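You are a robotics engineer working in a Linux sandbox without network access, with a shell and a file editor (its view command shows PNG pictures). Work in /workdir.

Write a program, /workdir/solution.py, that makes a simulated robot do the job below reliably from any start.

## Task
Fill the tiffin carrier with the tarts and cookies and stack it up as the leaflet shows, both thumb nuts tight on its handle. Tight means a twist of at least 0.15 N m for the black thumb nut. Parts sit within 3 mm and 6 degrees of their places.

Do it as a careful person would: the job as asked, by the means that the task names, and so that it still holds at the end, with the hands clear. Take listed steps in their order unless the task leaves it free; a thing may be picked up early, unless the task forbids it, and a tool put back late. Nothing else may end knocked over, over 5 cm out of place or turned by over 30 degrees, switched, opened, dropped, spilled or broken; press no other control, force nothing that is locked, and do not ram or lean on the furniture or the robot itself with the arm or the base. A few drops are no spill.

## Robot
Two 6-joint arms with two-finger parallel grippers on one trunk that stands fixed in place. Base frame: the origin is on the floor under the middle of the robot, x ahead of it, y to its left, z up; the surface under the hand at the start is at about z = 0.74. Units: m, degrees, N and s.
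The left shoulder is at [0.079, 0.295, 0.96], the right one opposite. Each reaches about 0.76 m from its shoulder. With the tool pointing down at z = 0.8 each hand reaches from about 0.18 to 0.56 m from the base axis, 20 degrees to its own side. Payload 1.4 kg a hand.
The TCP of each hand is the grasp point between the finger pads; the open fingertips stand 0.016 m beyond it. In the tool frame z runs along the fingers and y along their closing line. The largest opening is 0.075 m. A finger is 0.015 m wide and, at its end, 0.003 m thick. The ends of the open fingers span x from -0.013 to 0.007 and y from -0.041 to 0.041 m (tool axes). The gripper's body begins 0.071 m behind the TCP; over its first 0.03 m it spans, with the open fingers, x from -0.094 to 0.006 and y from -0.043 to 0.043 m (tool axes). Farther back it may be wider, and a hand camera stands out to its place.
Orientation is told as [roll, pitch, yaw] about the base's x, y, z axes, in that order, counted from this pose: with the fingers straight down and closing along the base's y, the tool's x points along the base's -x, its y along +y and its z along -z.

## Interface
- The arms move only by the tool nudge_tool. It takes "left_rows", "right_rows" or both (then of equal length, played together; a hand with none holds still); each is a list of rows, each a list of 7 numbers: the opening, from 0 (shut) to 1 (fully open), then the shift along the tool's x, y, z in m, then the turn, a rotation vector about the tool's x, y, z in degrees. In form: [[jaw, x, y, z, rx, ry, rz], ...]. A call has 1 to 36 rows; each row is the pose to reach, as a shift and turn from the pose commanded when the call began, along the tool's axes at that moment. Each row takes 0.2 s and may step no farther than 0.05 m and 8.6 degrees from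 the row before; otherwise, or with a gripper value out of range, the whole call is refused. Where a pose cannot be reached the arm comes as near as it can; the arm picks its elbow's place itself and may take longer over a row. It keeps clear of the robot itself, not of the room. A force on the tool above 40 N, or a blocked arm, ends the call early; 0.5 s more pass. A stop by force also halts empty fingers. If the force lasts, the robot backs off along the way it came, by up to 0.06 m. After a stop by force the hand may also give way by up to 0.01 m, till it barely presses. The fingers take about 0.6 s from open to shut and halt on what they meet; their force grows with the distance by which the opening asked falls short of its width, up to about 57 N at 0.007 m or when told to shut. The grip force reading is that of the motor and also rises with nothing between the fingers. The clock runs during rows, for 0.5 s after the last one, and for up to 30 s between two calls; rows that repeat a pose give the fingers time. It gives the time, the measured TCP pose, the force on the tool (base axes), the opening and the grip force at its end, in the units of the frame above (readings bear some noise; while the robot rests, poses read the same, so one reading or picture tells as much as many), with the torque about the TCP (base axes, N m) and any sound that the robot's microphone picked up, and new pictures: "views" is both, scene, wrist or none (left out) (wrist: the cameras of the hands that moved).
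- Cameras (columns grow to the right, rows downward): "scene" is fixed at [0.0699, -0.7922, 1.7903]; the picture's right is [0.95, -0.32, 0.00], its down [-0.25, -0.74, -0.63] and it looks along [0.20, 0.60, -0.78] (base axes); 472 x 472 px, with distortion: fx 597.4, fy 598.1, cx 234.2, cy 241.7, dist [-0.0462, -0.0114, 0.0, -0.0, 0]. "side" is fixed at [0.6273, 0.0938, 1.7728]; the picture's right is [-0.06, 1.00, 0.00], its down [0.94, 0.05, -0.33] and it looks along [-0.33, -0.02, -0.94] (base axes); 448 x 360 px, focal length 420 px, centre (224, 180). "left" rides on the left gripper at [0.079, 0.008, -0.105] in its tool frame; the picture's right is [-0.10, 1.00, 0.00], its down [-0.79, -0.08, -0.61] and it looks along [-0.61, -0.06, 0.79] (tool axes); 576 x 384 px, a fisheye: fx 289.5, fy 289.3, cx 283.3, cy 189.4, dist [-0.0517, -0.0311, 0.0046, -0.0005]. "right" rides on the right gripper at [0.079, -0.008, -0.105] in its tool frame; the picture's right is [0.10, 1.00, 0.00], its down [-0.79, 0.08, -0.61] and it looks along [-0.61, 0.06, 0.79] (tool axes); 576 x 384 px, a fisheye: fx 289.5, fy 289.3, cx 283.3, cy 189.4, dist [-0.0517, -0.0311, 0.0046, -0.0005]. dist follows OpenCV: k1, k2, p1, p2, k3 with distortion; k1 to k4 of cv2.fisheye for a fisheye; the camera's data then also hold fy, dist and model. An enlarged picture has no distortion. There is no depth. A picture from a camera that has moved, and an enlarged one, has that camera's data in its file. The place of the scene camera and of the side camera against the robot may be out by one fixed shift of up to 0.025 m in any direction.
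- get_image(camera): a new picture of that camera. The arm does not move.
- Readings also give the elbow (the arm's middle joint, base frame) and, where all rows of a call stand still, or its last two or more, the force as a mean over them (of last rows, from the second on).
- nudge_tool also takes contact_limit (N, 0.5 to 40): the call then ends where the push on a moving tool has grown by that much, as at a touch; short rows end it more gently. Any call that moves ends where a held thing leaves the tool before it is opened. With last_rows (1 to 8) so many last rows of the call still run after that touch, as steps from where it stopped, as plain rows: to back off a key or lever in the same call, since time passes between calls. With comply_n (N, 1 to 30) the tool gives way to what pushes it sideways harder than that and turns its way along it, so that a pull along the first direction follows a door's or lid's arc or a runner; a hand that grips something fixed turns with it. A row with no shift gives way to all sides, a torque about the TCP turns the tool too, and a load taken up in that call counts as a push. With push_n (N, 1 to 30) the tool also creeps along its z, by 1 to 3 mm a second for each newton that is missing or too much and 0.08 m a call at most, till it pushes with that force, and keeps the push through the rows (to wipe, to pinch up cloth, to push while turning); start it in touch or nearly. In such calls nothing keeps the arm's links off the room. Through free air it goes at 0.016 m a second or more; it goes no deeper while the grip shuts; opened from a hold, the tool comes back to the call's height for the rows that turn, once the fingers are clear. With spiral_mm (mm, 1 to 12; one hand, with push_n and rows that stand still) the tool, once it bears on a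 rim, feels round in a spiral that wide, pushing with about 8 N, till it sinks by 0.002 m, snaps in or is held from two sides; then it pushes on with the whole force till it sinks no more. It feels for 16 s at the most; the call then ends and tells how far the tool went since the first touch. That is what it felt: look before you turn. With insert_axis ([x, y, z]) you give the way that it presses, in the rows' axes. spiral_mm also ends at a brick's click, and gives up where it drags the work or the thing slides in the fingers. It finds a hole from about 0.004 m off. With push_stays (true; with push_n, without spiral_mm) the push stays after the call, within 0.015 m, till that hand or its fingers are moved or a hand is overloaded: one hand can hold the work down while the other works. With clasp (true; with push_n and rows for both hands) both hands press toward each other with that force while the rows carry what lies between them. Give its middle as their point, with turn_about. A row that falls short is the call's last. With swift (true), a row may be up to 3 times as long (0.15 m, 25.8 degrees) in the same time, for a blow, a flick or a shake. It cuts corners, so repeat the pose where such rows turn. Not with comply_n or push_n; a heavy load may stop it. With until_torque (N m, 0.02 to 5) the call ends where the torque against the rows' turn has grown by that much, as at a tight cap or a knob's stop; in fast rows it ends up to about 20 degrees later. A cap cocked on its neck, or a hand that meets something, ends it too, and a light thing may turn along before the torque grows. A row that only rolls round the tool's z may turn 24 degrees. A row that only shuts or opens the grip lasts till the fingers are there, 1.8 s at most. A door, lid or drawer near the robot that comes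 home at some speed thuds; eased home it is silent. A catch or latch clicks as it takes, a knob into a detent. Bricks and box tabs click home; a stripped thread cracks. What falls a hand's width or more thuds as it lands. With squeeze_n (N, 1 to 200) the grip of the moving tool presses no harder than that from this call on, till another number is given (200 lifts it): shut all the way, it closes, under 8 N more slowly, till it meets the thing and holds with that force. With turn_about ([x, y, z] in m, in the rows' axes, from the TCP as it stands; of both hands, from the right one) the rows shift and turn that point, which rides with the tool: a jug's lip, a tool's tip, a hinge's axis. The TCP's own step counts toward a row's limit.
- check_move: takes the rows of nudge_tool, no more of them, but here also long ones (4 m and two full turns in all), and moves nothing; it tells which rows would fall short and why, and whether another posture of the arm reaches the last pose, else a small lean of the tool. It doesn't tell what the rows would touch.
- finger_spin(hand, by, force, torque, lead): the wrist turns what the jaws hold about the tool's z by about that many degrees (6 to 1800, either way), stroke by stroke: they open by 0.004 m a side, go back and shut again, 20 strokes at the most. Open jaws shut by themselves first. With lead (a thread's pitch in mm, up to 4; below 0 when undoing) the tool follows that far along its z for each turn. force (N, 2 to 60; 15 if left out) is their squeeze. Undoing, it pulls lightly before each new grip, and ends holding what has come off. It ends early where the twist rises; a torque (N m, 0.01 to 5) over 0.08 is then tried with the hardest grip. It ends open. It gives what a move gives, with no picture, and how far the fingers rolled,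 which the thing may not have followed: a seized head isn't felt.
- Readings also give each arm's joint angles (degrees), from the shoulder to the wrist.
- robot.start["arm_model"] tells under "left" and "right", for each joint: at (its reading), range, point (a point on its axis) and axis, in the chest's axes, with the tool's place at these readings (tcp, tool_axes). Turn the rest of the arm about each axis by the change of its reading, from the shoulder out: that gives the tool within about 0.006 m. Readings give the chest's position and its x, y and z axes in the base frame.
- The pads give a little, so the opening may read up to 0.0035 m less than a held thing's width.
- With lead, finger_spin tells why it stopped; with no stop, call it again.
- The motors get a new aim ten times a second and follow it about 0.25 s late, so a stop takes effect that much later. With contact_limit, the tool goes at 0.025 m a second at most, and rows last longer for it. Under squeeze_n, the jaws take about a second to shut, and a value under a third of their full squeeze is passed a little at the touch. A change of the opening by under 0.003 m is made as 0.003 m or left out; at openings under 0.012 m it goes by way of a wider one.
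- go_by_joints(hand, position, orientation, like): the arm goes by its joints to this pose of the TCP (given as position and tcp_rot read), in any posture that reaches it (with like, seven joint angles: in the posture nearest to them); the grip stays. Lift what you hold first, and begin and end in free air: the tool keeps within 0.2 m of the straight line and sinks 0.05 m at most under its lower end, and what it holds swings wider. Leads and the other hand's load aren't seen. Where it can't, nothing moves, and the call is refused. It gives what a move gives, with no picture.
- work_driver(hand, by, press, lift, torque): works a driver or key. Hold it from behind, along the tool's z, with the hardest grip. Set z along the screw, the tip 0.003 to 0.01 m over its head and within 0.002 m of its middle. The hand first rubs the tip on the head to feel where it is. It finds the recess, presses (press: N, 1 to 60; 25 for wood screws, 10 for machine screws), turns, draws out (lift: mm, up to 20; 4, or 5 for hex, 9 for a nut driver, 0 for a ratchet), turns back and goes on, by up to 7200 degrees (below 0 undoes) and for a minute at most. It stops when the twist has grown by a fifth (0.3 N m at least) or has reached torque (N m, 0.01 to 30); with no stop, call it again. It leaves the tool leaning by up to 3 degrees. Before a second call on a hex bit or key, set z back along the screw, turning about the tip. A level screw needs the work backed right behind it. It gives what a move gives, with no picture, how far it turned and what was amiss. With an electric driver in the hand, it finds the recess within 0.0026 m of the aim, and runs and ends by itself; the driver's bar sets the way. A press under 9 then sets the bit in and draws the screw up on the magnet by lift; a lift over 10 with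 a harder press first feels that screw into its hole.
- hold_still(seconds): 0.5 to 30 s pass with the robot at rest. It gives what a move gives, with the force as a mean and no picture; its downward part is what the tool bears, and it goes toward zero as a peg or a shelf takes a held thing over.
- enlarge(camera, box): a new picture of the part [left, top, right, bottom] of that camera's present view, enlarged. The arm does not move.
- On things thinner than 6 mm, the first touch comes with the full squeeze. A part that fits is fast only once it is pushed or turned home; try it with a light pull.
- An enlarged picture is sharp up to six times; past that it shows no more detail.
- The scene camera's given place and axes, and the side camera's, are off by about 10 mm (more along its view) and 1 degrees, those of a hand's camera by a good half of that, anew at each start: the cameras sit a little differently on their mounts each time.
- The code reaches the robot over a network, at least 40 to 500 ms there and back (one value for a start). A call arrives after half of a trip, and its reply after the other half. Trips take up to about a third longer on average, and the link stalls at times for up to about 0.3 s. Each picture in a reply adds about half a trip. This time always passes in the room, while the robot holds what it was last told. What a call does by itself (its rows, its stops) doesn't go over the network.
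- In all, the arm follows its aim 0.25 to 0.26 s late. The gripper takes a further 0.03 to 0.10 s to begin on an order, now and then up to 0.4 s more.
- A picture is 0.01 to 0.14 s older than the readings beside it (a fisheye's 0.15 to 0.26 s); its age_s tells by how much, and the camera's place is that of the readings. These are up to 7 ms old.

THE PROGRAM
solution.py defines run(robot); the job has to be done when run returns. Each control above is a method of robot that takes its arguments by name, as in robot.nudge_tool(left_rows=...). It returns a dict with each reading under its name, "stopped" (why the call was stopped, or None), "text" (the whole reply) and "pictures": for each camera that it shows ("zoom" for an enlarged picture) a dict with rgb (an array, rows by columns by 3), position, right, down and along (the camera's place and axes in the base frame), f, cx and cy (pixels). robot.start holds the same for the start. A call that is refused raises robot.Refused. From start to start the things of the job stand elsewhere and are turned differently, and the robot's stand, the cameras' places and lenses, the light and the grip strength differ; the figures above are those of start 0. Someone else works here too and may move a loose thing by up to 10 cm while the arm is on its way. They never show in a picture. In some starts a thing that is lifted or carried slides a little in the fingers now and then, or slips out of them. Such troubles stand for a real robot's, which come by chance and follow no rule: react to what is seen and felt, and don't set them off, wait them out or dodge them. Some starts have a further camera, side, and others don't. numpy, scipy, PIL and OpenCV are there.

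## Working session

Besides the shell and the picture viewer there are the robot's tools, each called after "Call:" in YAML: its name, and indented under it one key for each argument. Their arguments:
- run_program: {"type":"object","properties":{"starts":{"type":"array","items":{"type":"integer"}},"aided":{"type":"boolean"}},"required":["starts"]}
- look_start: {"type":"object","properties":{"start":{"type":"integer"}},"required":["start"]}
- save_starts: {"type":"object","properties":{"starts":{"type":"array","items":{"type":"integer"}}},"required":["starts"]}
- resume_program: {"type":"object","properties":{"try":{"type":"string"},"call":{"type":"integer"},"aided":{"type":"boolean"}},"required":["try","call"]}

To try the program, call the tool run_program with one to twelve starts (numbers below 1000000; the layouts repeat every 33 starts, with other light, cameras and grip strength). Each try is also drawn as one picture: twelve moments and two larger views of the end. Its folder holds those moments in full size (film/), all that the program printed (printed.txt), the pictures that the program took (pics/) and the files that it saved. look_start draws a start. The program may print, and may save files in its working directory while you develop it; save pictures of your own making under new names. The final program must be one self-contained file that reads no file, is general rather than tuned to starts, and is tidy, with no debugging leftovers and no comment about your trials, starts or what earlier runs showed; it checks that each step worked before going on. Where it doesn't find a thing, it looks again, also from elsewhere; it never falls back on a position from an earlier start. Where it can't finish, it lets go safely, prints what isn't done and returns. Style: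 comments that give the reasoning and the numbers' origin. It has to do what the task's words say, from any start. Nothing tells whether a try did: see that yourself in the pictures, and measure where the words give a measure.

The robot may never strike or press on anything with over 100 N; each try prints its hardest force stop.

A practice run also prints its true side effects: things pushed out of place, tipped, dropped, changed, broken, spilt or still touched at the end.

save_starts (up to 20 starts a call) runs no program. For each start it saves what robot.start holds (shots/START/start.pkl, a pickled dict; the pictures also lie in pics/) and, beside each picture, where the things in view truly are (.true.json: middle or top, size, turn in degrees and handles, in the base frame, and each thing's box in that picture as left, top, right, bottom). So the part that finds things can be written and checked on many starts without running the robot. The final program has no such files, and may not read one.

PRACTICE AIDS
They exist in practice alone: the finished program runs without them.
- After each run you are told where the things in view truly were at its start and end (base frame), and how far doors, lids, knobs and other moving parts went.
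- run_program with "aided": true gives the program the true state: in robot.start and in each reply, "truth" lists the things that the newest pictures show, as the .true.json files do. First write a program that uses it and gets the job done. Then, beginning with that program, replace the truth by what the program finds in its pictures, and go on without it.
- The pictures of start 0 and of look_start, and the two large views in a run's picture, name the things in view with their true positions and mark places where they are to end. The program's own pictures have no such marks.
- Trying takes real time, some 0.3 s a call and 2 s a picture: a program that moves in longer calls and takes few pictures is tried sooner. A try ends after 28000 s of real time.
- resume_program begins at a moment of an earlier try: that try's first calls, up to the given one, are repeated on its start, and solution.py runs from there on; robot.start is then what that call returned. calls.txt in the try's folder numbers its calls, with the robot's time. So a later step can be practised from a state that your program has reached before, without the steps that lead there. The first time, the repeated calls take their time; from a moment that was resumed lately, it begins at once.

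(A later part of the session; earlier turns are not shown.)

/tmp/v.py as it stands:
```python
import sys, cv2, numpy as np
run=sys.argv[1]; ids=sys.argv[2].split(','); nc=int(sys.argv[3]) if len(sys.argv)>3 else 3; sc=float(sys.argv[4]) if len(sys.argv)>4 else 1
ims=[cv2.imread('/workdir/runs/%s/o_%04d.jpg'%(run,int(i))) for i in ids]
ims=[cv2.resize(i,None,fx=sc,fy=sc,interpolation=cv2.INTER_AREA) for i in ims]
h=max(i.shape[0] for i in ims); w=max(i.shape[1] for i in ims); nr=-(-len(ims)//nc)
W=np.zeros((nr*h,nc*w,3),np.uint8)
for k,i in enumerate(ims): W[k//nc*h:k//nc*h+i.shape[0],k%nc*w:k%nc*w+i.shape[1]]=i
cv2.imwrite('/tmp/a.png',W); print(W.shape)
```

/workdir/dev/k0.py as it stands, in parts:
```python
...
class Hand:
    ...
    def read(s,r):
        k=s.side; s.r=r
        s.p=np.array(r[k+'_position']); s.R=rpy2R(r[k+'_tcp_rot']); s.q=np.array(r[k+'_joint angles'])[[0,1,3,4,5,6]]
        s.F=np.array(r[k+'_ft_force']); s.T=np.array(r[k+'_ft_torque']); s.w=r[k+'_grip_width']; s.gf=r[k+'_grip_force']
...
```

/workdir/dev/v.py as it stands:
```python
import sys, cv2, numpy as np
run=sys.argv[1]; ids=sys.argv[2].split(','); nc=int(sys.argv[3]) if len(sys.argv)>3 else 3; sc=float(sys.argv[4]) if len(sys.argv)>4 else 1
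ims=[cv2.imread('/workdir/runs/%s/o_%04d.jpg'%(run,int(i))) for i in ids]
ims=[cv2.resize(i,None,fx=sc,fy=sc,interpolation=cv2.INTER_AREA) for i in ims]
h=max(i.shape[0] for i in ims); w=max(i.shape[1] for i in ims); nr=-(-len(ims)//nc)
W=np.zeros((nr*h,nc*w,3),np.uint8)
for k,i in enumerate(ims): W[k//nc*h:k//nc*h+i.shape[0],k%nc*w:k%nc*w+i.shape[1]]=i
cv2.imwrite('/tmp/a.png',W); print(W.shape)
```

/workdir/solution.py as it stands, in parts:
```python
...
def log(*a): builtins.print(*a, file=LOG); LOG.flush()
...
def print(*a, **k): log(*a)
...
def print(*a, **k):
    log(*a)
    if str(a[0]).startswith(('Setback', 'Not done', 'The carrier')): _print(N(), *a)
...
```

```bash
cd /workdir; sed -i "s#try: L=open(d+'/calls.log').read().split('\\\\n')#try: L=open(d+'/calls.log').read().split('\\\\n'); open(d+'/log.txt')#" /tmp/gh.py; python /tmp/gh.py 043 047 048 049 051 054 055 056; sed -n 1,24p dev/x22.py | cut -c1-200
```

```text
2733 holds
w 15.0-24.0 n 290  mean gf 6.4 closes later 9
w 24.0-25.0 n 677  mean gf 3.6 closes later 3
w 25.0-25.5 n 561  mean gf 2.9 closes later 5
w 25.5-26.0 n 210  mean gf 2.3 closes later 0
w 26.0-26.5 n 284  mean gf 1.7 closes later 1
w 26.5-27.0 n 442  mean gf 1.6 closes later 10
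w 27.0-30.0 n 266  mean gf 1.3 closes later 20
043_start68 550 w 26.5 gf 1.1 dt 2.3 later: call 562 (8 of 14) 26.5/2.4 26.4/2.0 26.5/1.7 20.6/13.6 20.1/5.8
043_start69 127 w 23.6 gf 5.0 dt 2.8 
043_start69 560 w 26.5 gf 1.7 dt 2.3 later: call 561 (0 of 20) 23.3/5.5 23.3/5.5
043_start70 157 w 27.3 gf 1.2 dt 2.3 later: call 172 (11 of 18) 27.3/1.0 27.3/1.1 27.3/1.0 23.6/5.6 23.6/6.3
043_start70 198 w 23.7 gf 5.3 dt 2.7 
043_start70 244 w 27.8 gf 2.0 dt 2.0 later: call 245 (0 of 8) 23.6/6.2 23.6/5.6
043_start70 312 w 23.8 gf 5.1 dt 2.7 
043_start70 486 w 27.0 gf 1.1 dt 2.4 later: call 497 (8 of 20) 27.0/1.2 27.0/1.6 27.0/0.8 23.2/5.1 23.2/5.0
043_start71 1014 w 23.3 gf 5.7 dt 2.8 
043_start74 860 w 27.0 gf 1.3 dt 2.4 later: call 874 (10 of 20) 27.0/1.4 27.0/1.7 26.2/11.7 23.6/5.3 23.6/5.6
043_start78 127 w 23.8 gf 5.1 dt 2.8 
043_start78 280 w 23.0 gf 5.5 dt 2.7 
043_start78 451 w 27.2 gf 1.3 dt 2.2 later: call 464 (9 of 18) 27.2/0.6 27.2/1.1 27.2/1.4 16.7/14.1 16.7/6.1
043_start83 303 w 27.3 gf 1.3 dt 2.1 later: call 313 (7 of 13) 27.3/0.8 27.3/0.8 27.3/1.6 24.0/5.0 24.0/4.7
043_start83 563 w 23.7 gf 3.7 dt 1.9 
043_start83 934 w 27.0 gf 1.3 dt 2.4 later: call 941 (4 of 5) 27.0/1.8 27.0/1.8 27.0/1.0 24.0/4.3
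043_start88 87 w 23.8 gf 5.4 dt 2.7 
043_start88 243 w 22.4 gf 12.7 dt 2.7 
043_start88 359 w 26.9 gf 0.8 dt 2.3 later: call 371 (8 of 18) 27.2/1.3 27.2/0.7 27.2/1.3 23.8/5.0 23.8/4.7
043_start88 499 w 20.7 gf 13.1 dt 2.9 
043_start88 524 w 26.9 gf 1.2 dt 2.2 later: call 525 (0 of 20) 23.1/4.7 23.1/5.2
043_start88 686 w 25.2 gf 2.8 dt 2.3 later: call 687 (0 of 16) 22.4/4.8 22.4/5.6
043_start88 800 w 23.1 gf 17.8 dt 2.9 later: call 801 (0 of 10) 21.8/5.8 21.8/5.9
043_start88 826 w 22.8 gf 5.8 dt 2.8 later: call 827 (0 of 14) 20.4/6.5 20.4/5.9
043_start88 870 w 23.5 gf 1.0 dt 2.7 later: call 871 (0 of 20) 20.1/5.2 20.1/6.1
043_start88 917 w 22.1 gf 3.1 dt 2.3 later: call 921 (2 of 13) 22.1/2.7 22.1/3.4 20.1/5.4 20.1/5.9
043_start92 274 w 27.2 gf 1.4 dt 2.2 later: call 286 (8 of 12) 27.2/1.2 27.2/1.4 27.2/1.4 25.2/3.2 25.2/2.4
043_start92 728 w 27.4 gf 1.0 dt 2.6 later: call 729 (0 of 10) 22.4/5.7 22.4/5.6
043_start92 805 w 22.8 gf 4.0 dt 2.4 
043_start92 875 w 25.2 gf 1.5 dt 2.3 later: call 886 (8 of 15) 25.2/1.4 25.2/1.7 25.2/1.4 21.6/5.8 21.6/5.2
043_start98 466 w 26.9 gf 1.6 dt 2.2 later: call 475 (6 of 18) 26.9/1.5 26.9/1.2 26.9/1.1 22.7/6.5 22.7/6.5
043_start98 790 w 23.9 gf 5.0 dt 2.9 
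043_start98 1009 w 24.8 gf 3.8 dt 2.4 later: call 1010 (0 of 4) 23.0/15.4 21.5/5.2
043_start98 1147 w 21.1 gf 19.2 dt 3.3 
047_start101 222 w 25.0 gf 3.0 dt 2.3 later: call 223 (0 of 10) 23.1/6.3 23.1/6.0
047_start102 815 w 27.4 gf 0.9 dt 2.9 later: call 830 (8 of 13) 27.4/1.2 27.4/1.3 27.4/1.3 22.9/5.1 22.9/5.1
047_start102 1155 w 22.5 gf 6.2 dt 2.9 
047_start103 733 w 23.8 gf 6.2 dt 2.9 
047_start104 141 w 23.6 gf 5.3 dt 2.7 
047_start104 289 w 24.3 gf 3.7 dt 2.1 later: call 290 (0 of 3) 22.8/14.3 18.6/5.8
047_start104 322 w 18.6 gf 5.6 dt 3.1 
047_start104 354 w 19.8 gf 3.9 dt 2.3 
047_start104 396 w 20.1 gf 2.6 dt 2.6 
047_start104 461 w 20.1 gf 6.4 dt 3.0 
047_start104 636 w 22.0 gf 11.4 dt 2.7 
047_start104 905 w 23.6 gf 4.7 dt 2.7 
047_start110 993 w 23.3 gf 6.1 dt 3.2 
047_start110 1565 w 23.7 gf 4.9 dt 3.0 
047_start110 1698 w 21.1 gf 3.9 dt 2.4 
047_start111 479 w 23.4 gf 10.4 dt 2.8 later: call 480 (0 of 14) 22.1/4.8 22.1/5.4
047_start116 239 w 22.6 gf 15.8 dt 2.9 later: call 240 (0 of 5) 20.7/6.0 20.7/5.7
047_start116 724 w 23.7 gf 4.2 dt 2.5 
047_start122 409 w 23.7 gf 5.4 dt 2.7 
047_start126 131 w 26.6 gf 1.6 dt 2.3 later: call 134 (1 of 7) 26.6/1.5 22.8/7.4 22.0/5.1
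047_start126 204 w 23.6 gf 5.5 dt 2.9 
047_start126 334 w 26.6 gf 1.2 dt 2.3 later: call 337 (1 of 3) 26.6/0.8 12.9/0.1 0.0/0.1
047_start126 489 w 23.9 gf 4.4 dt 2.6 
048_start0 298 w 23.2 gf 5.3 dt 2.3 
048_start0 309 w 23.2 gf 5.6 dt 2.1 
048_start0 324 w 22.5 gf 5.9 dt 2.4 
048_start0 335 w 23.9 gf 5.5 dt 2.3 
048_start0 355 w 23.7 gf 6.0 dt 2.1 
048_start0 360 w 23.9 gf 4.5 dt 2.1 
048_start0 375 w 23.7 gf 6.2 dt 2.0 
048_start0 418 w 21.6 gf 19.9 dt 1.9 
048_start0 460 w 23.4 gf 5.5 dt 2.0 
048_start0 491 w 23.5 gf 5.0 dt 2.3 
048_start0 499 w 22.8 gf 8.0 dt 2.1 
048_start0 501 w 22.8 gf 3.5 dt 1.8 
048_start0 504 w 20.7 gf 3.1 dt 2.2 
048_start0 559 w 23.2 gf 5.7 dt 2.1 
048_start0 581 w 22.7 gf 5.6 dt 2.7 
048_start0 612 w 21.7 gf 6.5 dt 2.1 
048_start0 641 w 23.7 gf 5.7 dt 2.1 
048_start0 670 w 23.7 gf 4.8 dt 1.9 
048_start0 754 w 20.9 gf 1.2 dt 1.9 
048_start0 826 w 23.2 gf 4.7 dt 2.1 
048_start0 916 w 23.8 gf 5.4 dt 2.7 
048_start1 254 w 23.0 gf 5.5 dt 2.5 
048_start1 271 w 22.3 gf 6.2 dt 2.4 
048_start1 302 w 20.9 gf 13.7 dt 2.3 
048_start1 321 w 22.7 gf 20.6 dt 1.8 
048_start1 323 w 22.3 gf 5.6 dt 2.4 
048_start1 413 w 21.2 gf 5.6 dt 1.9 
048_start1 457 w 21.6 gf 11.9 dt 2.0 
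048_start1 492 w 22.3 gf 12.7 dt 2.6 
048_start1 504 w 23.8 gf 4.5 dt 1.5 
048_start13 333 w 23.8 gf 4.7 dt 2.0 
048_start13 375 w 23.5 gf 4.3 dt 1.7 
048_start13 402 w 23.3 gf 5.9 dt 2.0 
048_start13 407 w 23.5 gf 5.6 dt 2.0 
048_start13 427 w 23.8 gf 4.8 dt 1.8 
048_start13 445 w 23.5 gf 4.9 dt 1.7 
048_start13 453 w 21.8 gf 6.9 dt 2.0 
048_start13 463 w 23.8 gf 5.2 dt 1.9 
048_start13 480 w 23.8 gf 5.0 dt 1.7 
048_start13 500 w 23.5 gf 5.6 dt 2.2 
048_start13 531 w 23.8 gf 5.0 dt 1.7 
048_start13 543 w 23.8 gf 4.7 dt 2.0 
048_start13 571 w 23.5 gf 8.8 dt 2.3 
048_start13 595 w 22.8 gf 6.6 dt 2.5 
048_start13 598 w 22.6 gf 5.9 dt 1.8 
048_start13 600 w 22.6 gf 6.2 dt 2.2 
048_start13 613 w 21.1 gf 16.8 dt 2.2 
048_start13 687 w 23.5 gf 5.7 dt 2.0 
048_start13 796 w 23.5 gf 6.1 dt 2.0 
048_start13 851 w 23.3 gf 5.8 dt 2.0 
048_start13 1002 w 21.6 gf 6.7 dt 2.6 
048_start15 193 w 20.5 gf 2.6 dt 1.9 
048_start15 268 w 23.2 gf 5.6 dt 1.9 
048_start15 316 w 23.6 gf 5.4 dt 1.8 
048_start16 86 w 22.9 gf 14.1 dt 2.6 
048_start16 97 w 22.9 gf 3.0 dt 2.3 
048_start16 108 w 20.8 gf 14.3 dt 2.9 
048_start16 122 w 21.4 gf 13.2 dt 2.2 
048_start16 205 w 23.9 gf 3.7 dt 1.5 
048_start16 296 w 23.2 gf 5.0 dt 2.2 
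048_start16 307 w 23.9 gf 4.5 dt 2.1 
048_start16 318 w 22.9 gf 1.3 dt 2.1 
048_start16 349 w 23.9 gf 4.4 dt 2.1 
048_start16 360 w 23.6 gf 4.9 dt 2.1 
048_start16 370 w 23.2 gf 5.7 dt 2.1 
048_start16 396 w 22.9 gf 5.4 dt 2.1 
048_start16 428 w 23.6 gf 5.7 dt 2.1 
048_start16 439 w 23.9 gf 5.3 dt 2.1 
048_start16 461 w 23.6 gf 4.5 dt 2.2 
048_start21 307 w 23.5 gf 5.5 dt 2.1 
048_start21 330 w 23.5 gf 5.6 dt 2.2 
048_start21 356 w 23.8 gf 4.2 dt 1.9 
048_start21 366 w 23.8 gf 3.9 dt 1.8 
048_start21 382 w 23.0 gf 5.9 dt 2.0 
048_start21 436 w 20.4 gf 11.9 dt 2.1 
048_start21 536 w 23.8 gf 5.1 dt 2.0 
048_start21 589 w 22.8 gf 8.3 dt 2.1 
048_start21 593 w 23.5 gf 1.4 dt 2.0 
048_start21 596 w 23.5 gf 1.0 dt 2.3 
048_start21 598 w 22.1 gf 15.0 dt 2.4 
048_start21 681 w 23.5 gf 5.1 dt 2.0 
048_start21 760 w 23.8 gf 5.7 dt 2.0 
048_start21 822 w 22.8 gf 14.4 dt 2.7 
048_start21 839 w 21.4 gf 7.1 dt 2.2 
048_start21 930 w 23.5 gf 5.7 dt 2.1 
048_start21 955 w 23.8 gf 4.5 dt 2.0 
048_start21 990 w 23.5 gf 13.9 dt 2.7 
048_start21 1000 w 23.5 gf 3.4 dt 2.4 
048_start21 1005 w 22.1 gf 5.4 dt 2.0 
048_start23 366 w 21.9 gf 12.1 dt 2.1 
048_start23 409 w 21.1 gf 3.2 dt 2.9 
048_start23 476 w 22.7 gf 5.6 dt 2.3 
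048_start23 481 w 23.0 gf 5.6 dt 2.3 
048_start23 486 w 23.0 gf 4.3 dt 1.7 
048_start23 489 w 23.8 gf 3.6 dt 1.6 
048_start23 491 w 23.5 gf 3.8 dt 2.0 
048_start23 504 w 23.5 gf 4.1 dt 2.0 
048_start23 509 w 22.4 gf 5.8 dt 2.5 
048_start23 542 w 21.3 gf 11.3 dt 2.1 
048_start23 575 w 23.8 gf 3.5 dt 1.6 
048_start23 640 w 23.2 gf 3.7 dt 2.3 
048_start23 652 w 23.2 gf 5.6 dt 2.1 
048_start23 747 w 23.8 gf 5.4 dt 2.1 
048_start23 842 w 23.5 gf 6.6 dt 2.1 
048_start23 851 w 23.8 gf 5.6 dt 2.0 
048_start23 860 w 22.7 gf 15.2 dt 2.1 
048_start23 865 w 21.1 gf 2.9 dt 2.9 
048_start23 938 w 23.5 gf 6.0 dt 2.1 
048_start25 123 w 22.9 gf 16.0 dt 2.5 
048_start25 134 w 22.9 gf 3.8 dt 2.0 
048_start25 140 w 21.9 gf 5.3 dt 1.9 
048_start25 259 w 23.2 gf 14.0 dt 2.5 
048_start25 269 w 21.7 gf 4.7 dt 2.7 
048_start25 303 w 23.6 gf 5.5 dt 1.9 
048_start25 487 w 22.9 gf 13.8 dt 2.5 
048_start25 492 w 22.4 gf 2.9 dt 1.4 
048_start3 333 w 23.2 gf 6.3 dt 1.9 
048_start3 340 w 22.7 gf 6.5 dt 2.2 
048_start3 348 w 22.1 gf 6.9 dt 1.7 
048_start3 378 w 21.8 gf 14.8 dt 1.9 
048_start3 465 w 22.4 gf 21.4 dt 1.9 
048_start3 489 w 23.0 gf 6.7 dt 2.0 
048_start3 520 w 22.7 gf 5.6 dt 2.3 
048_start3 533 w 23.8 gf 4.1 dt 1.7 
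048_start3 536 w 21.6 gf 3.8 dt 2.1 
048_start3 579 w 23.8 gf 5.0 dt 1.9 
048_start3 629 w 23.5 gf 5.0 dt 1.9 
048_start3 638 w 23.8 gf 5.2 dt 1.9 
048_start3 647 w 23.5 gf 5.4 dt 1.9 
048_start3 750 w 23.0 gf 5.5 dt 1.9 
048_start3 800 w 21.6 gf 10.9 dt 1.9 
048_start3 819 w 23.5 gf 5.1 dt 1.9 
048_start3 850 w 23.2 gf 6.1 dt 1.9 
048_start3 861 w 23.2 gf 5.7 dt 1.9 
048_start3 888 w 23.8 gf 3.6 dt 1.9 
048_start9 371 w 21.9 gf 9.5 dt 2.0 
048_start9 402 w 23.2 gf 6.6 dt 2.0 
048_start9 409 w 23.2 gf 7.3 dt 2.4 
048_start9 412 w 20.8 gf 3.5 dt 1.7 
048_start9 455 w 23.8 gf 4.6 dt 1.4 
048_start9 457 w 23.8 gf 4.7 dt 1.7 
048_start9 484 w 23.2 gf 6.7 dt 2.2 
048_start9 534 w 23.2 gf 6.6 dt 2.0 
048_start9 542 w 21.6 gf 7.8 dt 2.0 
048_start9 591 w 23.5 gf 4.3 dt 2.3 
048_start9 597 w 20.8 gf 12.1 dt 2.0 
048_start9 846 w 23.2 gf 6.4 dt 2.7 
048_start9 887 w 23.8 gf 5.7 dt 2.0 
048_start9 934 w 23.5 gf 5.8 dt 2.0 
049_start138 854 w 27.3 gf 0.9 dt 2.4 later: call 855 (0 of 13) 26.0/2.1 26.0/1.7
049_start141 552 w 23.5 gf 5.8 dt 2.5 
049_start141 679 w 27.0 gf 1.1 dt 2.4 later: call 689 (6 of 13) 27.0/1.6 26.7/1.3 26.7/2.0 23.8/5.4 23.8/5.2
049_start141 842 w 30.2 gf 2.2 dt 6.5 later: call 843 (0 of 14) 26.4/2.2 26.4/2.2
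049_start141 1075 w 26.4 gf 1.7 dt 2.4 later: call 1084 (6 of 8) 26.4/1.7 26.4/2.0 26.4/1.8 12.2/0.0 0.0/45.5
049_start141 1154 w 28.7 gf 1.1 dt 2.8 later: call 1155 (0 of 5) 25.2/2.9 25.2/3.1
049_start142 160 w 22.5 gf 11.8 dt 2.8 later: call 161 (0 of 14) 18.6/5.2 18.6/5.8
049_start142 398 w 23.4 gf 5.0 dt 3.0 
049_start142 515 w 23.7 gf 4.9 dt 2.8 
049_start142 714 w 24.9 gf 13.3 dt 3.0 later: call 715 (0 of 7) 20.1/6.6 20.1/5.9
049_start146 453 w 23.9 gf 4.1 dt 2.7 
049_start151 439 w 23.8 gf 5.3 dt 3.1 
049_start151 543 w 23.8 gf 4.9 dt 3.0 
049_start152 535 w 23.8 gf 5.2 dt 2.9 
049_start156 126 w 23.7 gf 5.2 dt 2.7 
049_start156 156 w 23.3 gf 5.7 dt 2.8 
049_start156 495 w 23.7 gf 5.6 dt 2.8 
049_start156 1041 w 27.0 gf 1.2 dt 2.7 later: call 1042 (0 of 2) 17.8/0.1 0.0/0.1
051_start141 69 w 23.8 gf 5.9 dt 2.5 
051_start141 107 w 23.8 gf 4.9 dt 2.6 
051_start141 150 w 21.5 gf 9.4 dt 3.0 
051_start141 191 w 22.9 gf 5.8 dt 2.7 
051_start141 205 w 22.9 gf 5.4 dt 2.6 
051_start141 215 w 22.6 gf 5.9 dt 2.5 
051_start141 238 w 22.3 gf 6.1 dt 2.8 
051_start141 286 w 23.8 gf 4.9 dt 2.5 
051_start141 496 w 22.9 gf 6.8 dt 2.6 
051_start141 551 w 23.5 gf 5.7 dt 2.6 
051_start141 577 w 23.8 gf 5.4 dt 2.5 
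051_start142 90 w 23.7 gf 5.8 dt 2.6 
051_start142 112 w 23.7 gf 5.3 dt 2.6 
051_start142 132 w 23.7 gf 5.2 dt 2.6 
051_start142 208 w 23.7 gf 16.3 dt 2.8 
051_start142 472 w 22.5 gf 7.8 dt 2.6 
051_start142 474 w 23.1 gf 3.5 dt 2.1 
051_start142 478 w 23.1 gf 2.7 dt 2.3 
051_start142 519 w 23.7 gf 4.8 dt 2.6 
051_start142 580 w 23.7 gf 5.3 dt 2.6 
051_start142 596 w 23.7 gf 5.6 dt 2.8 
051_start142 637 w 22.5 gf 5.4 dt 2.8 
051_start142 746 w 23.7 gf 4.7 dt 2.1 
051_start142 776 w 23.7 gf 3.7 dt 2.1 
051_start142 798 w 23.4 gf 4.0 dt 2.3 
051_start142 833 w 17.1 gf 4.0 dt 2.7 
051_start142 895 w 23.4 gf 6.5 dt 2.6 
051_start142 1004 w 23.7 gf 6.2 dt 2.6 
051_start146 104 w 21.4 gf 16.7 dt 2.6 
051_start146 126 w 23.5 gf 5.3 dt 2.7 
051_start146 140 w 23.1 gf 5.6 dt 2.8 
051_start146 160 w 21.6 gf 7.6 dt 2.6 
051_start146 220 w 23.9 gf 4.3 dt 2.6 
051_start146 241 w 23.7 gf 5.1 dt 2.5 
051_start146 283 w 23.9 gf 3.7 dt 2.0 
051_start146 295 w 23.9 gf 3.2 dt 2.1 
051_start146 301 w 22.9 gf 5.7 dt 2.8 
051_start146 414 w 23.9 gf 3.6 dt 2.1 
051_start146 459 w 23.7 gf 5.7 dt 2.6 
051_start146 465 w 23.5 gf 6.0 dt 2.5 
051_start146 505 w 23.7 gf 6.2 dt 2.6 
051_start146 513 w 23.9 gf 5.2 dt 2.5 
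051_start146 657 w 23.1 gf 18.4 dt 2.6 
051_start148 89 w 23.6 gf 5.0 dt 2.6 
051_start148 144 w 23.9 gf 4.7 dt 2.4 
051_start148 168 w 23.9 gf 4.8 dt 2.5 
051_start148 196 w 23.6 gf 5.2 dt 2.5 
051_start148 226 w 21.3 gf 13.7 dt 3.0 
051_start148 255 w 23.6 gf 3.8 dt 2.0 
051_start148 281 w 23.6 gf 5.6 dt 2.4 
051_start148 419 w 23.9 gf 3.6 dt 2.2 
051_start148 421 w 23.9 gf 2.9 dt 2.0 
051_start148 429 w 22.0 gf 2.6 dt 2.5 
051_start148 474 w 22.8 gf 7.0 dt 2.5 
051_start148 476 w 23.6 gf 2.5 dt 1.9 
051_start148 486 w 23.2 gf 3.5 dt 2.1 
051_start148 508 w 23.6 gf 3.2 dt 2.0 
051_start148 510 w 23.2 gf 3.4 dt 1.9 
051_start148 579 w 23.6 gf 5.3 dt 2.5 
051_start148 628 w 22.8 gf 6.2 dt 2.5 
051_start148 630 w 23.2 gf 5.5 dt 2.5 
051_start148 646 w 22.8 gf 5.5 dt 2.5 
051_start148 654 w 22.8 gf 15.8 dt 2.5 
051_start151 78 w 23.8 gf 5.3 dt 2.8 
051_start151 96 w 23.0 gf 5.9 dt 2.8 
051_start151 242 w 23.8 gf 5.4 dt 2.7 
051_start151 283 w 23.4 gf 5.8 dt 2.7 
051_start151 388 w 23.4 gf 6.0 dt 2.9 
051_start151 443 w 22.7 gf 6.3 dt 3.2 
051_start151 459 w 23.0 gf 5.5 dt 2.7 
051_start156 361 w 22.6 gf 5.8 dt 2.6 
051_start156 414 w 23.3 gf 6.3 dt 2.6 
051_start156 416 w 21.8 gf 8.7 dt 2.7 
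051_start156 487 w 23.3 gf 5.8 dt 2.7 
051_start156 521 w 22.2 gf 6.5 dt 2.9 
051_start163 155 w 23.5 gf 5.7 dt 2.8 
051_start163 442 w 23.3 gf 5.6 dt 2.9 
051_start163 444 w 23.5 gf 4.9 dt 2.8 
051_start163 486 w 22.5 gf 5.8 dt 3.0 
051_start163 575 w 23.7 gf 5.7 dt 2.8 
054_start141 142 w 23.8 gf 6.2 dt 2.7 
055_start172 636 w 23.5 gf 6.5 dt 3.3 
055_start174 147 w 23.8 gf 5.4 dt 3.1 
055_start174 526 w 23.6 gf 6.3 dt 3.1 
055_start176 306 w 23.5 gf 6.6 dt 2.6 
055_start180 377 w 23.9 gf 5.1 dt 2.9 
055_start186 492 w 26.6 gf 1.4 dt 2.5 later: call 497 (2 of 5) 26.6/1.6 26.6/1.6 22.9/13.9 0.0/12.8
055_start186 1015 w 27.8 gf 1.1 dt 2.3 later: call 1016 (0 of 2) 14.8/0.1 0.0/0.2
055_start189 350 w 23.2 gf 5.5 dt 3.0 
055_start194 679 w 25.1 gf 3.0 dt 2.4 later: call 680 (0 of 4) 21.1/15.1 21.3/6.1
056_start166 101 w 25.4 gf 2.2 dt 2.0 later: call 102 (0 of 14) 23.8/3.6 24.0/4.1
056_start186 807 w 27.0 gf 1.5 dt 2.4 later: call 808 (0 of 14) 24.4/4.1 24.4/3.8
056_start198 796 w 22.9 gf 6.2 dt 2.9 later: call 797 (0 of 15) 20.3/5.4 20.3/5.3
056_start199 188 w 27.0 gf 1.8 dt 2.4 later: call 203 (10 of 15) 27.0/1.7 27.0/1.3 27.0/1.4 19.4/1.0 19.6/6.5
056_start199 641 w 27.0 gf 1.2 dt 2.4 later: call 645 (1 of 3) 27.0/1.7 11.0/0.1 0.0/10.2
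056_start203 462 w 27.3 gf 1.1 dt 2.7 later: call 474 (7 of 11) 27.3/1.6 27.3/1.6 27.3/1.3 23.8/5.0 23.8/5.1
056_start209 226 w 26.9 gf 1.1 dt 2.2 later: call 232 (3 of 11) 26.9/1.7 26.9/1.4 26.9/1.7 23.7/5.2 23.7/5.1
056_start215 328 w 21.7 gf 11.7 dt 3.0 later: call 329 (0 of 5) 17.9/6.8 17.9/6.4
056_start215 369 w 23.1 gf 5.9 dt 3.2 
056_start215 436 w 22.7 gf 3.9 dt 7.0 
056_start215 508 w 23.2 gf 1.7 dt 6.9 
056_start215 575 w 19.2 gf 5.6 dt 3.4 
056_start215 876 w 23.0 gf 6.2 dt 3.0 
056_start220 173 w 26.7 gf 1.9 dt 2.3 later: call 177 (2 of 15) 26.7/1.6 26.7/0.8 25.4/2.2 25.4/3.0
056_start220 265 w 27.0 gf 1.2 dt 2.2 later: call 270 (2 of 15) 27.0/0.9 27.0/1.4 23.9/4.8 23.9/4.8
056_start220 581 w 23.9 gf 5.3 dt 2.7 
def run(robot):
    J = make(robot); J.first_survey(); checkpoint(J)
    def st(arm): return '%.1f/%.1f%s' % (arm.width * 1000, arm.reply[arm.side + '_grip_force'], '!' if arm.reply['stopped'] else '')
    def rows(arm, ws, jig=0.0, **k):
        t0 = arm.reply['t']
        arm.call('nudge_tool', **{arm.side + '_rows': [[w / 75, jig * .001 * ((len(ws) - i + 1) % 2 or len(ws) == 1), 0, 0, 0, 0, jig * ((len(ws) - i + 1) % 2 or len(ws) == 1)] for i, w in enumerate(w
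        return st(arm) + '@%.1f' % (arm.reply['t'] - t0)
    variants = {
        'S2': lambda a, k: [rows(a, [0] * 3, squeeze_n=2)],
        'S2.5': lambda a, k: [rows(a, [0] * 3, squeeze_n=2.5)],
        'S3': lambda a, k: [rows(a, [0] * 3, squeeze_n=3)],
        'S1.6': lambda a, k: [rows(a, [0] * 3, squeeze_n=1.6)],
        'P28': lambda a, k: [rows(a, [28.3] * 3, squeeze_n=200)],
    }
    order = list(variants) * 2
    ps = [t for t in J.loose if t.kind == 'pastry' and t.doubt < .1]
    ps.sort(key=lambda t: norm(pos(t.T)[:2] - MIDDLE))
    for t in ps:
        if not order: break
        try:
            t.examined = True
            ms = J.takes(t, t.T)
            if not ms or ms[0].cost > 9: continue
            m = ms[0]; arm, g = m.arm, m.grasp; t.T = m.start
```

```bash
cd /workdir; for r in 040 041 042; do echo "== $r"; grep -h "^RES" runs/${r}_*/log.txt | cut -c1-210 | awk '{k=$2" "$3" "$4; if(!(k in s)){s[k]=1; print}}' | head -9; done; sed -n 6,16p dev/x21.py | cut -c1-200
```

```text
== 040
RES B 4.0s 33.1/0.0 29.2/0.0 25.6/1.9!
RES B 4.4s 32.4/0.1 29.5/0.1 25.9/2.7 again 25.9/2.0
RES B 4.0s 32.8/0.1 29.9/0.0 26.3/2.2!
RES B 4.4s 32.4/0.0 29.2/0.5 25.6/2.2 again 25.6/2.8
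RES B 3.8s 32.8/0.1 29.5/0.2 25.6/2.3!
RES B 3.9s 32.8/0.0 29.5/0.0 25.6/2.4! again 25.6/2.4
RES B 3.7s 32.8/0.1 29.5/0.0 25.9/1.8! up 25.9/2.7 down 25.9/2.2
RES B 4.0s 32.8/0.2 29.9/0.0 25.9/2.5! again 25.9/2.7
RES B 4.1s 33.1/0.2 29.2/0.1 25.6/2.9
== 041
RES S1 28.1/0.4@2.0
RES S1 28.3/0.6@2.1
RES S1 28.3/0.3@2.0
RES S1 25.9/2.1@2.1
RES S1 28.1/0.9@2.1
RES S1 28.3/0.9@2.0
RES S1 28.3/0.3@2.1
RES S1 28.3/0.4@2.1 up 28.3/0.7 down 28.3/0.6
RES S1 28.6/0.2@2.1
== 042
RES S2 24.0/5.1@2.6
RES S2 25.4/2.9@2.1
RES S2 25.2/2.9@1.9
RES S2 25.0/3.3@1.6
RES S2 25.4/2.5@2.1
RES S2 25.2/3.6@1.9
RES S2 25.0/3.7@1.7 up 25.0/4.0 down 25.0/3.3
RES S2 25.4/3.0@2.1
RES S2 25.2/3.0@1.9
    variants = {
        'A': lambda a: [rows(a, [26.4] * 4)],
        'B': lambda a: [rows(a, [32.6] * 3), rows(a, [29.5] * 3), rows(a, [26.4] * 3)],
        'H': lambda a: [rows(a, [31] * 3), rows(a, [26.4] * 4)],
        'C': lambda a: [rows(a, [35.7] * 2 + [32.6] * 4 + [29.5] * 4 + [26.4] * 4)],
        'E': lambda a: [rows(a, [30.5] * 3), rows(a, [27.4] * 4)],
        'D': lambda a: [rows(a, list(np.linspace(38, 26.4, 20)) + [26.4] * 2)],
    }
    order = list('BHCEDA')
    ps = [t for t in J.loose if t.kind == 'pastry' and t.doubt < .1]
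    ps.sort(key=lambda t: norm(pos(t.T)[:2] - MIDDLE))
```

```bash
cd /workdir; for v in A B H C E D; do echo "$v $(grep -h "^RES $v " runs/040_*/log.txt | wc -l)"; done | tr '\n' ' '; echo; python - <<'EOF'
import glob,re
for f in sorted(glob.glob('/workdir/runs/040_*/log.txt')+glob.glob('/workdir/runs/041_*/log.txt')):
    L=open(f).read().split('\n')
    for i,l in enumerate(L):
        if l.startswith('RES') and not l.split()[1].startswith('S'):
            ws=[float(x) for x in re.findall(r'(\d+\.\d)/',l)]
            if ws and min(ws)<24.3: print(f[14:26],l[:110],'| before:',next((x[:70] for x in L[i-1::-1] if x.startswith(('RES','VAR'))),''))
EOF
grep -h "^  \[" runs/040_*/log.txt | sed 's/^  \[[0-9]* //' | cut -c1-200 | sed 's/[0-9.]\+/N/g' | sort | uniq -c | sort -rn | head -5; sed -n 9,15p runs/041_*/solution.py >/dev/null; grep -h -A9 "variants = {" $(ls -d runs/041_* | head -1)/solution.py | cut -c1-170
```

```text
A 140 B 140 H 140 C 140 E 140 D 140 
040_start1/l RES E 2.7s 30.6/0.1 23.8/5.4! | before: RES E 2.7s 30.6/0.0 26.3/2.0! again 26.6/2.1
040_start15/ RES B 3.3s 32.9/0.0 29.8/0.1 24.2/4.6! | before: RES B 3.4s 32.2/0.2 29.5/0.3 25.7/2.5! again 25.7/2.1
040_start21/ RES B 4.1s 32.6/0.1 29.8/0.0 24.0/4.1! again 26.4/1.8 | before: RES B 4.0s 32.9/0.2 29.8/0.0 25.7/2.3!
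040_start21/ RES B 4.2s 32.6/0.2 29.8/0.1 24.0/4.1! | before: RES B 3.8s 32.2/0.0 29.3/0.2 25.7/2.6! again 25.7/2.0
040_start21/ RES A 1.2s 24.0/5.3! | before: RES A 1.7s 26.6/2.0 again 26.6/1.4
040_start25/ RES D 15.6s 18.7/12.1 again 26.0/0.1 | before: RES D 4.9s 26.3/1.7
040_start3/l RES B 3.5s 32.8/0.0 29.7/0.2 24.1/4.0! | before: RES B 3.3s 32.5/0.0 29.4/0.5 25.8/2.2! again 25.8/2.5
040_start3/l RES B 3.4s 32.8/0.1 30.0/0.0 24.1/3.8! again 26.6/1.2 | before: RES B 3.5s 32.5/0.2 29.4/0.1 25.8/2.3! up 25.8/2.1 down 25.8/2.3
040_start3/l RES B 3.5s 32.8/0.1 29.7/0.0 23.8/4.3! | before: RES B 3.4s 32.8/0.1 30.0/0.0 24.1/3.8! again 26.6/1.2
040_start3/l RES B 3.6s 32.5/0.0 29.7/0.0 23.8/4.5! | before: RES B 3.6s 32.8/0.1 29.7/0.1 25.5/2.2! again 25.5/2.9
040_start3/l RES B 3.8s 32.8/0.1 29.7/0.1 23.8/4.5! again 26.6/2.0 | before: RES B 3.6s 32.5/0.0 29.7/0.0 23.8/4.5!
040_start3/l RES B 3.6s 32.8/0.1 29.7/0.0 23.8/4.4! again 26.3/0.0 up 26.3/0.2 down 26.3/0.0 | before: RES B 3.7s 32.5/0.0 29.4/0.1 26.6/1.8
040_start3/l RES E 2.3s 30.5/0.1 19.6/11.0! again 27.7/0.1 | before: RES E 2.5s 30.2/0.1 27.4/1.6!
040_start9/l RES C 4.3s 24.0/5.2 again 26.5/2.3 | before: RES C 4.0s 25.9/2.4
041_start13/ RES P1 19.2/8.0!@1.9 | before: VAR P1 pineapple 322.2 -49.6 749.4 right
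041_start13/ RES J1 24.2/6.4!@1.2 | before: RES J1 26.4/2.0!@1.3
041_start16/ RES P1 19.2/11.1!@2.0 | before: VAR P1 pineapple 215.1 -110.4 743.9 right
041_start29/ RES J 23.6/6.5!@1.1 up 26.8/0.1 down 26.8/0.1 | before: RES J 26.4/1.9!@1.8
    223 nudge_tool] stopped in row N (right hand): the held thing left the tool; the commanded pose is now the measured one
    151 nudge_tool] stopped in row N (left hand): the held thing left the tool; the commanded pose is now the measured one
    variants = {
        'S1': lambda a, k: [rows(a, [0] * 3, squeeze_n=1)],
        'S2': lambda a, k: [rows(a, [0] * 3, squeeze_n=2)],
        'P1': lambda a, k: [rows(a, [26.4] * 3, squeeze_n=1.5)],
        'J': lambda a, k: [rows(a, [26.4] * 4, jig=.6, squeeze_n=200)],
        'J1': lambda a, k: [rows(a, [26.4], jig=.6 * (-1) ** k, squeeze_n=200)],
    }
    order = list(variants) * 2
    ps = [t for t in J.loose if t.kind == 'pastry' and t.doubt < .1]
    ps.sort(key=lambda t: norm(pos(t.T)[:2] - MIDDLE))
```

```bash
cd /workdir; grep -h "^RES P28" runs/042_*/log.txt | wc -l; grep -h "^RES P28" runs/042_*/log.txt | awk '{print $3}' | sed 's/@.*//; s#/[0-9.]*##' | sort | uniq -c | tr '\n' ';'; echo; grep -h "^RES P28" runs/042_*/log.txt | grep up | cut -c9-70 | head -14; for f in runs/04[012]_*/printed.txt; do echo "$f $(grep -i -o 'side effects.*' $f | head -1 | cut -c1-150)"; done | head -16; grep -h "^VAR" runs/040_start3/log.txt | cut -c1-50; sed -n 25,45p dev/x22.py | cut -c1-200
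```

```text
252
      2 26.4;      6 26.6;      2 26.7;      1 26.9;      1 27.0;      1 27.6;      1 27.8;     38 27.9;     36 28.1;      1 28.1!;      4 28.2;     79 28.3;      1 28.3!;     38 28.5;     40 28.6;      1 29.5;
28.3/0.1@1.3 up 28.3/0.1 down 28.3/0.1
28.3/0.0@1.5 up 28.3/0.1 down 28.3/0.1
28.3/0.0@1.5 up 28.3/0.1 down 28.3/0.0
26.6/1.8@1.4 up 26.6/2.2 down 26.6/1.9
28.3/0.1@1.5 up 28.3/0.0 down 28.3/0.0
28.3/0.2@1.5 up 28.3/0.1 down 28.3/0.0
28.5/0.1@1.3 up 28.5/0.1 down 28.5/0.0
28.5/0.1@1.4 up 28.5/0.0 down 28.5/0.1
28.5/0.0@1.3 up 28.5/0.1 down 28.5/0.0
27.9/0.1@1.4 up 27.9/0.0 down 27.9/0.0
27.9/0.0@1.6 up 27.9/0.0 down 27.9/0.1
27.9/0.0@1.5 up 27.9/0.1 down 27.9/0.1
28.1/0.5@1.4 up 28.1/1.0 down 28.1/0.8
28.1/0.1@1.2 up 28.1/0.0 down 28.1/0.0
runs/040_start1/printed.txt 
runs/040_start13/printed.txt 
runs/040_start15/printed.txt 
runs/040_start16/printed.txt 
runs/040_start18/printed.txt 
runs/040_start21/printed.txt 
runs/040_start25/printed.txt 
runs/040_start29/printed.txt 
runs/040_start3/printed.txt 
runs/040_start9/printed.txt 
runs/041_start13/printed.txt 
runs/041_start15/printed.txt 
runs/041_start16/printed.txt 
runs/041_start29/printed.txt 
runs/041_start9/printed.txt 
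runs/042_start13/printed.txt 
VAR B chocolate 373.2 -29.9 744.9 left
VAR H chocolate 385.7 -83.9 745.8 left
VAR C chocolate 358.2 -156.2 748.2 left
VAR E chocolate 366.6 -279.1 752.4 left
VAR D cashew 468.1 -304.3 751.4 right
VAR A cashew 694.5 -194.9 745.3 right
            J.go(arm, raised(t.T @ g.T, HOVER), g.opening)
            if not J.look_at_part(arm, t): continue
            arm.follow([raised(t.T @ g.T, CLOSE)], pace=.01, shake=True, rest=0)
            if not J.look_at_part(arm, t): continue
            P = t.T @ g.T; arm.follow([P], pace=.01, shake=True, rest=0); arm.settle(P, within=1.4 * MM)
            v = order.pop(0); log('VAR', v, t.name, f1(pos(t.T) * 1000), arm.side)
            for k in range(42):
                out = variants[v](arm, k)
                if k % 14 == 6:
                    arm.follow([raised(P, .02)], pace=.01); out.append('up ' + st(arm)); arm.follow([P], pace=.005, shake=True); out.append('down ' + st(arm))
                log('RES', v, ' '.join(out))
                w = arm.width; rows(arm, [41.4 - 3 * (k % 3)] * 2)
                if w < .0226: break
            arm.follow([raised(arm.T, .045)])
        except (Failed, robot.Refused) as e:
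            log('ERR', e)
def print(*a, **k): log(*a)
```

```bash
cd /workdir; awk '/pick cashew at (69|70|71)/ {f=1} /^ stock/ {if(f) c++} c>=2 {exit} f' runs/056_start225/log.txt | grep -v "in hand" | cut -c1-150 | head -40; awk '$1>=858 && $1<=873' runs/056_start225/calls.log | grep -v follow | cut -c1-130; grep -E "^ *[0-9]+ pick (choc|cashew) *[a-z]* at (69|70|71)" runs/056_start225/log.txt runs/056_start215/log.txt | cut -c14-170 | head -12; python dev/v.py 056_start225 862,866,870,943,947 3 0.6
```

```text
 847 pick cashew at 708.0 10.0 740.0 lean 0 left cost 215.7 yaw -25 tilt 55 -> 390.8 148.2 818.5 lean 0 yaw -46 tilt 55
   854 examine cashew doubt 0.05 -> cashew lean 2 score 0.68 lead 0.13 d 7.0 -4.3 5.6 (0.7s)
 854 pick cashew at 715.2 5.4 745.6 lean 2 right cost 107.1 yaw 25 tilt 56 -> 316.0 -0.1 740.0 lean 0 yaw 55 tilt 55
   860 fit cashew 0.37 d -7.7 9.6 -3.2 -0.9 -0.4 -0.0
   864 fit cashew 0.69 d -4.1 -0.2 1.9 0.5 -0.1 -0.0
   870 fit cashew 0.76 d 0.0 0.1 -0.1 0.2 0.1 0.0
   871 grip 0.0 -> 0.0 F 18.3
   872 grip 41.4 -> 41.6 F 0.1
Setback with the four cashew pastries: the fingers did not close on the cashew.
===== recover [] 872
 stock 414.4 126.1 85.0 lid 574.0 326.0 740.0 0.00; handle 600.0 206.0 740.0 0.00; nut 642.0 86.0 740.0 0.02; nut 312.0 188.0 740.0 0.02; cashew 718.0
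===== review [] 915
   920 fit base 0.78 d -1.2 -2.7 2.3 -0.3 0.7 -1.4
   921 examine cashew doubt 0.00 -> cashew lean 1 score 0.70 lead 0.23 d -0.4 -0.3 1.0 (0.3s)
   921 fit cashew 0.69 d 0.1 -0.2 0.0 -0.2 0.0 0.0
   922 examine cashew doubt 0.00 -> cashew lean 3 score 0.66 lead 0.24 d -1.5 -1.3 -1.8 (0.4s)
   922 fit cashew 0.68 d 0.9 1.1 0.1 -0.2 0.1 0.0
   923 examine cashew doubt 0.00 -> cashew lean 2 score 0.55 lead 0.06 d -0.8 -1.0 -4.8 (0.5s)
   923 fit cashew 0.71 d -0.6 -0.3 0.0 -0.0 -0.0 -0.0
   924 examine cashew doubt 0.00 -> chocolate lean 79 score 0.11 lead 0.02 d -16.3 -1.9 8.8 (1.1s)
   filling -22.9 -22.1 72.1 | -23.0 23.1 71.6 | 21.9 -21.7 72.4  off: 
===== put_in ['cashew'] 924
 924 pick cashew at 660.0 604.0 740.0 lean 0 left cost 59.2 yaw 21 tilt 47 -> 394.4 148.5 814.4 lean 1 yaw 59 tilt 47
   930 examine cashew doubt 0.72 -> cashew lean 31 score 0.41 lead 0.01 d 2.9 7.8 5.3 (1.0s)
 930 pick cashew at 657.8 612.0 746.7 lean 31 left cost 23.4 yaw 26 tilt 49 -> 313.0 3.0 744.5 lean 24 yaw -45 tilt 51
   935 fit cashew 0.55 d 1.4 0.7 0.7 0.3 -1.2 -0.2
   940 fit cashew 0.43 d 1.9 -0.1 -3.4 -1.5 -1.1 0.8
   947 fit cashew 0.35 d 2.1 0.9 -0.4 -1.1 -2.3 0.6  FAILED
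  [948 nudge_tool] stopped in row 3 (left hand): the held thing left the tool; the commanded pose is now the measured one
   948 grip 0.0 -> 11.3 F 0.0
   949 grip 41.4 -> 41.0 F 0.0
Setback with the four cashew pastries: the fingers did not close on the cashew.
===== recover [] 949
858 right rows 12 pos [0.6987, -0.0017, 0.8078] rot [-1.7, -54.6, 25.9] F [-2.7, -0.9, -0.2] w 41.6 gf 0.0 
861 right rows 15 pos [0.692, 0.0062, 0.7732] rot [-0.6, -54.0, 25.0] F [4.1, 2.2, -1.8] w 41.6 gf 0.1 
862 right rows 10 pos [0.6931, 0.0082, 0.7774] rot [-0.5, -54.2, 24.9] F [-2.2, -0.4, 0.3] w 41.6 gf 0.0 
865 right rows 13 pos [0.6882, 0.0054, 0.7609] rot [1.8, -54.3, 22.7] F [0.7, 0.9, -0.5] w 41.6 gf 0.1 
866 right rows 10 pos [0.6871, 0.0066, 0.7621] rot [1.7, -54.2, 23.2] F [0.7, -0.8, -0.7] w 41.6 gf 0.1 
867 right rows 10 pos [0.6911, 0.008, 0.7713] rot [1.9, -55.0, 23.0] F [-3.2, -1.0, 0.8] w 41.6 gf 0.2 
868 right rows 10 pos [0.6882, 0.007, 0.7632] rot [1.8, -54.6, 22.9] F [-2.5, -1.6, -0.4] w 41.6 gf 0.0 
871 right rows 3 pos [0.6878, 0.0069, 0.7627] rot [1.9, -54.4, 22.8] F [1.6, -0.3, -0.6] w 0.0 gf 18.3 {'squeeze_n': 1.9}
872 right rows 3 pos [0.6881, 0.0067, 0.7625] rot [1.9, -54.4, 22.8] F [-0.9, -0.7, -0.1] w 41.6 gf 0.1 
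873 right rows 4 pos [0.6827, 0.0042, 0.8056] rot [1.9, -54.3, 22.8] F [8.4, 3.6, -0.8] w 41.6 gf 0.1 
t225/log.txt: 406 pick chocolate at 700.0 146.0 740.0 lean 0 left cost 53.0 yaw -15 tilt 47 -> 436.3 100.7 784.4 lean 0 yaw -36 tilt 47
t225/log.txt: 411 pick chocolate at 701.1 146.8 743.9 lean 0 left cost 9.0 yaw -4 tilt 48 -> 315.9 -63.9 740.0 lean 0 yaw -51 tilt 47
t225/log.txt: 847 pick cashew at 708.0 10.0 740.0 lean 0 left cost 215.7 yaw -25 tilt 55 -> 390.8 148.2 818.5 lean 0 yaw -46 tilt 55
t225/log.txt: 854 pick cashew at 715.2 5.4 745.6 lean 2 right cost 107.1 yaw 25 tilt 56 -> 316.0 -0.1 740.0 lean 0 yaw 55 tilt 55
t225/log.txt: 1076 pick cashew at 712.0 14.0 740.0 lean 0 left cost 223.4 yaw -25 tilt 55 -> 393.8 151.1 813.8 lean 1 yaw 14 tilt 54
t225/log.txt: 1088 pick cashew at 712.8 20.1 743.5 lean 2 left cost 91.5 yaw -26 tilt 55 -> 316.0 -79.9 740.0 lean 0 yaw -55 tilt 55
t225/log.txt: 1247 pick cashew at 712.0 18.0 740.0 lean 0 left cost 216.7 yaw -20 tilt 55 -> 393.5 151.0 814.1 lean 1 yaw 4 tilt 54
t215/log.txt: 1534 pick cashew at 700.0 -190.0 740.0 lean 0 right cost 40.0 yaw 5 tilt 42 -> 478.7 -44.0 815.0 lean 0 yaw -59 tilt 42
t215/log.txt: 1539 pick cashew at 701.3 -185.5 742.1 lean 1 right cost 7.5 yaw 1 tilt 48 -> 363.9 79.9 740.0 lean 0 yaw 45 tilt 47[ WARN:0@0.008] global loadsave.cpp:275 findDecoder imread_('/workdir/runs/056_start225/o_0862.jpg'): can't open/read file: check file path/integrity
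[ WARN:0@0.008] global loadsave.cpp:275 findDecoder imread_('/workdir/runs/056_start225/o_0866.jpg'): can't open/read file: check file path/integrity
[ WARN:0@0.011] global loadsave.cpp:275 findDecoder imread_('/workdir/runs/056_start225/o_0943.jpg'): can't open/read file: check file path/integrity
Traceback (most recent call last):
  File "/workdir/dev/v.py", line 4, in <module>
    ims=[cv2.resize(i,None,fx=sc,fy=sc,interpolation=cv2.INTER_AREA) for i in ims]
         ~~~~~~~~~~^^^^^^^^^^^^^^^^^^^^^^^^^^^^^^^^^^^^^^^^^^^^^^^^^
cv2.error: OpenCV(4.12.0) /io/opencv/modules/imgproc/src/resize.cpp:4208: error: (-215:Assertion failed) !ssize.empty() in function 'resize'
```

```bash
cd /workdir; python dev/v.py 056_start225 854,860,864,870,940,1088 3 0.7; awk '/^ 1076 pick/ {f=1} /^ stock/ {if(f) exit} f' runs/056_start225/log.txt | cut -c1-150 | head; awk '$1>=1088 && $1<=1096' runs/056_start225/calls.log | grep -v follow | cut -c1-130;  awk '$1>=852 && $1<=866 || /follow/ && n>=852 && n<=870 {print} $1+0>0 {n=$1}' runs/056_start225/calls.log | grep follow; grep -l "pick cashew at 7[01][0-9].[0-9] -\?[0-9]\{1,2\}\.[0-9] " runs/04[3-9]_*/log.txt runs/05*/log.txt
```

```text
(806, 1209, 3)
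 1076 pick cashew at 712.0 14.0 740.0 lean 0 left cost 223.4 yaw -25 tilt 55 -> 393.8 151.1 813.8 lean 1 yaw 14 tilt 54
   1083 examine cashew doubt 0.05 -> cashew lean 177 score 0.32 lead 0.03 d 13.6 -3.9 9.5 (0.4s)
   1088 examine cashew doubt 0.05 -> cashew lean 2 score 0.73 lead 0.41 d 0.6 5.9 3.5 (0.4s)
 1088 pick cashew at 712.8 20.1 743.5 lean 2 left cost 91.5 yaw -26 tilt 55 -> 316.0 -79.9 740.0 lean 0 yaw -55 tilt 55
   1093 fit cashew 0.53 d 11.9 -8.9 4.0 0.1 0.1 0.0
Setback with the four cashew pastries: the left hand fell short of its goal.
===== recover [] 1095
1089 right rows 36 pos [0.2053, -0.4665, 0.9652] rot [0.1, 0.7, -50.6] F [0.5, -1.6, 0.3] w 74.6 gf 0.0 
1090 left rows 36 pos [0.7, 0.032, 0.7994] rot [4.7, -50.9, -29.4] F [-2.1, 0.3, 0.7] w 40.9 gf 0.0 
1091 left rows 3 pos [0.7002, 0.0302, 0.8001] rot [4.6, -51.0, -29.4] F [-2.8, 1.1, 1.4] w 40.9 gf 0.0 
1094 left rows 15 pos [0.697, 0.0304, 0.7666] rot [2.1, -50.2, -27.3] F [2.4, -1.6, -0.9] w 40.9 gf 0.0 
1095 left rows 11 pos [0.7091, 0.0202, 0.8105] rot [2.5, -54.8, -28.3] F [-5.6, 3.0, 10.4] w 40.9 gf 0.0 
1096 left rows 8 pos [0.6714, 0.0374, 0.9146] rot [1.8, -49.5, -27.7] F [5.0, -2.3, 0.4] w 40.9 gf 0.0 
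      follow shake off -0.1 -3.6 4.9 -0.4 -0.3 -0.3
      follow shake off -0.9 -0.4 -0.8 0.2 -0.3 0.1
      follow  off 0.8 0.5 4.5 -0.0 -0.4 0.1
      follow shake off -0.9 0.2 -2.6 -0.2 0.3 0.0
      follow shake off -0.4 -1.3 -3.2 -0.1 0.2 0.0
      follow shake off 0.8 0.7 1.1 0.1 0.0 0.0
      follow shake off -0.2 -1.4 -3.3 -0.1 0.1 -0.3
      follow shake off -1.3 -0.1 -2.1 -0.2 0.2 0.1
      follow shake off 2.8 1.3 7.3 0.3 -0.5 0.1
      follow shake off -0.2 0.2 -0.9 0.0 -0.1 -0.1
runs/047_start126/log.txt
runs/056_start225/log.txt
```

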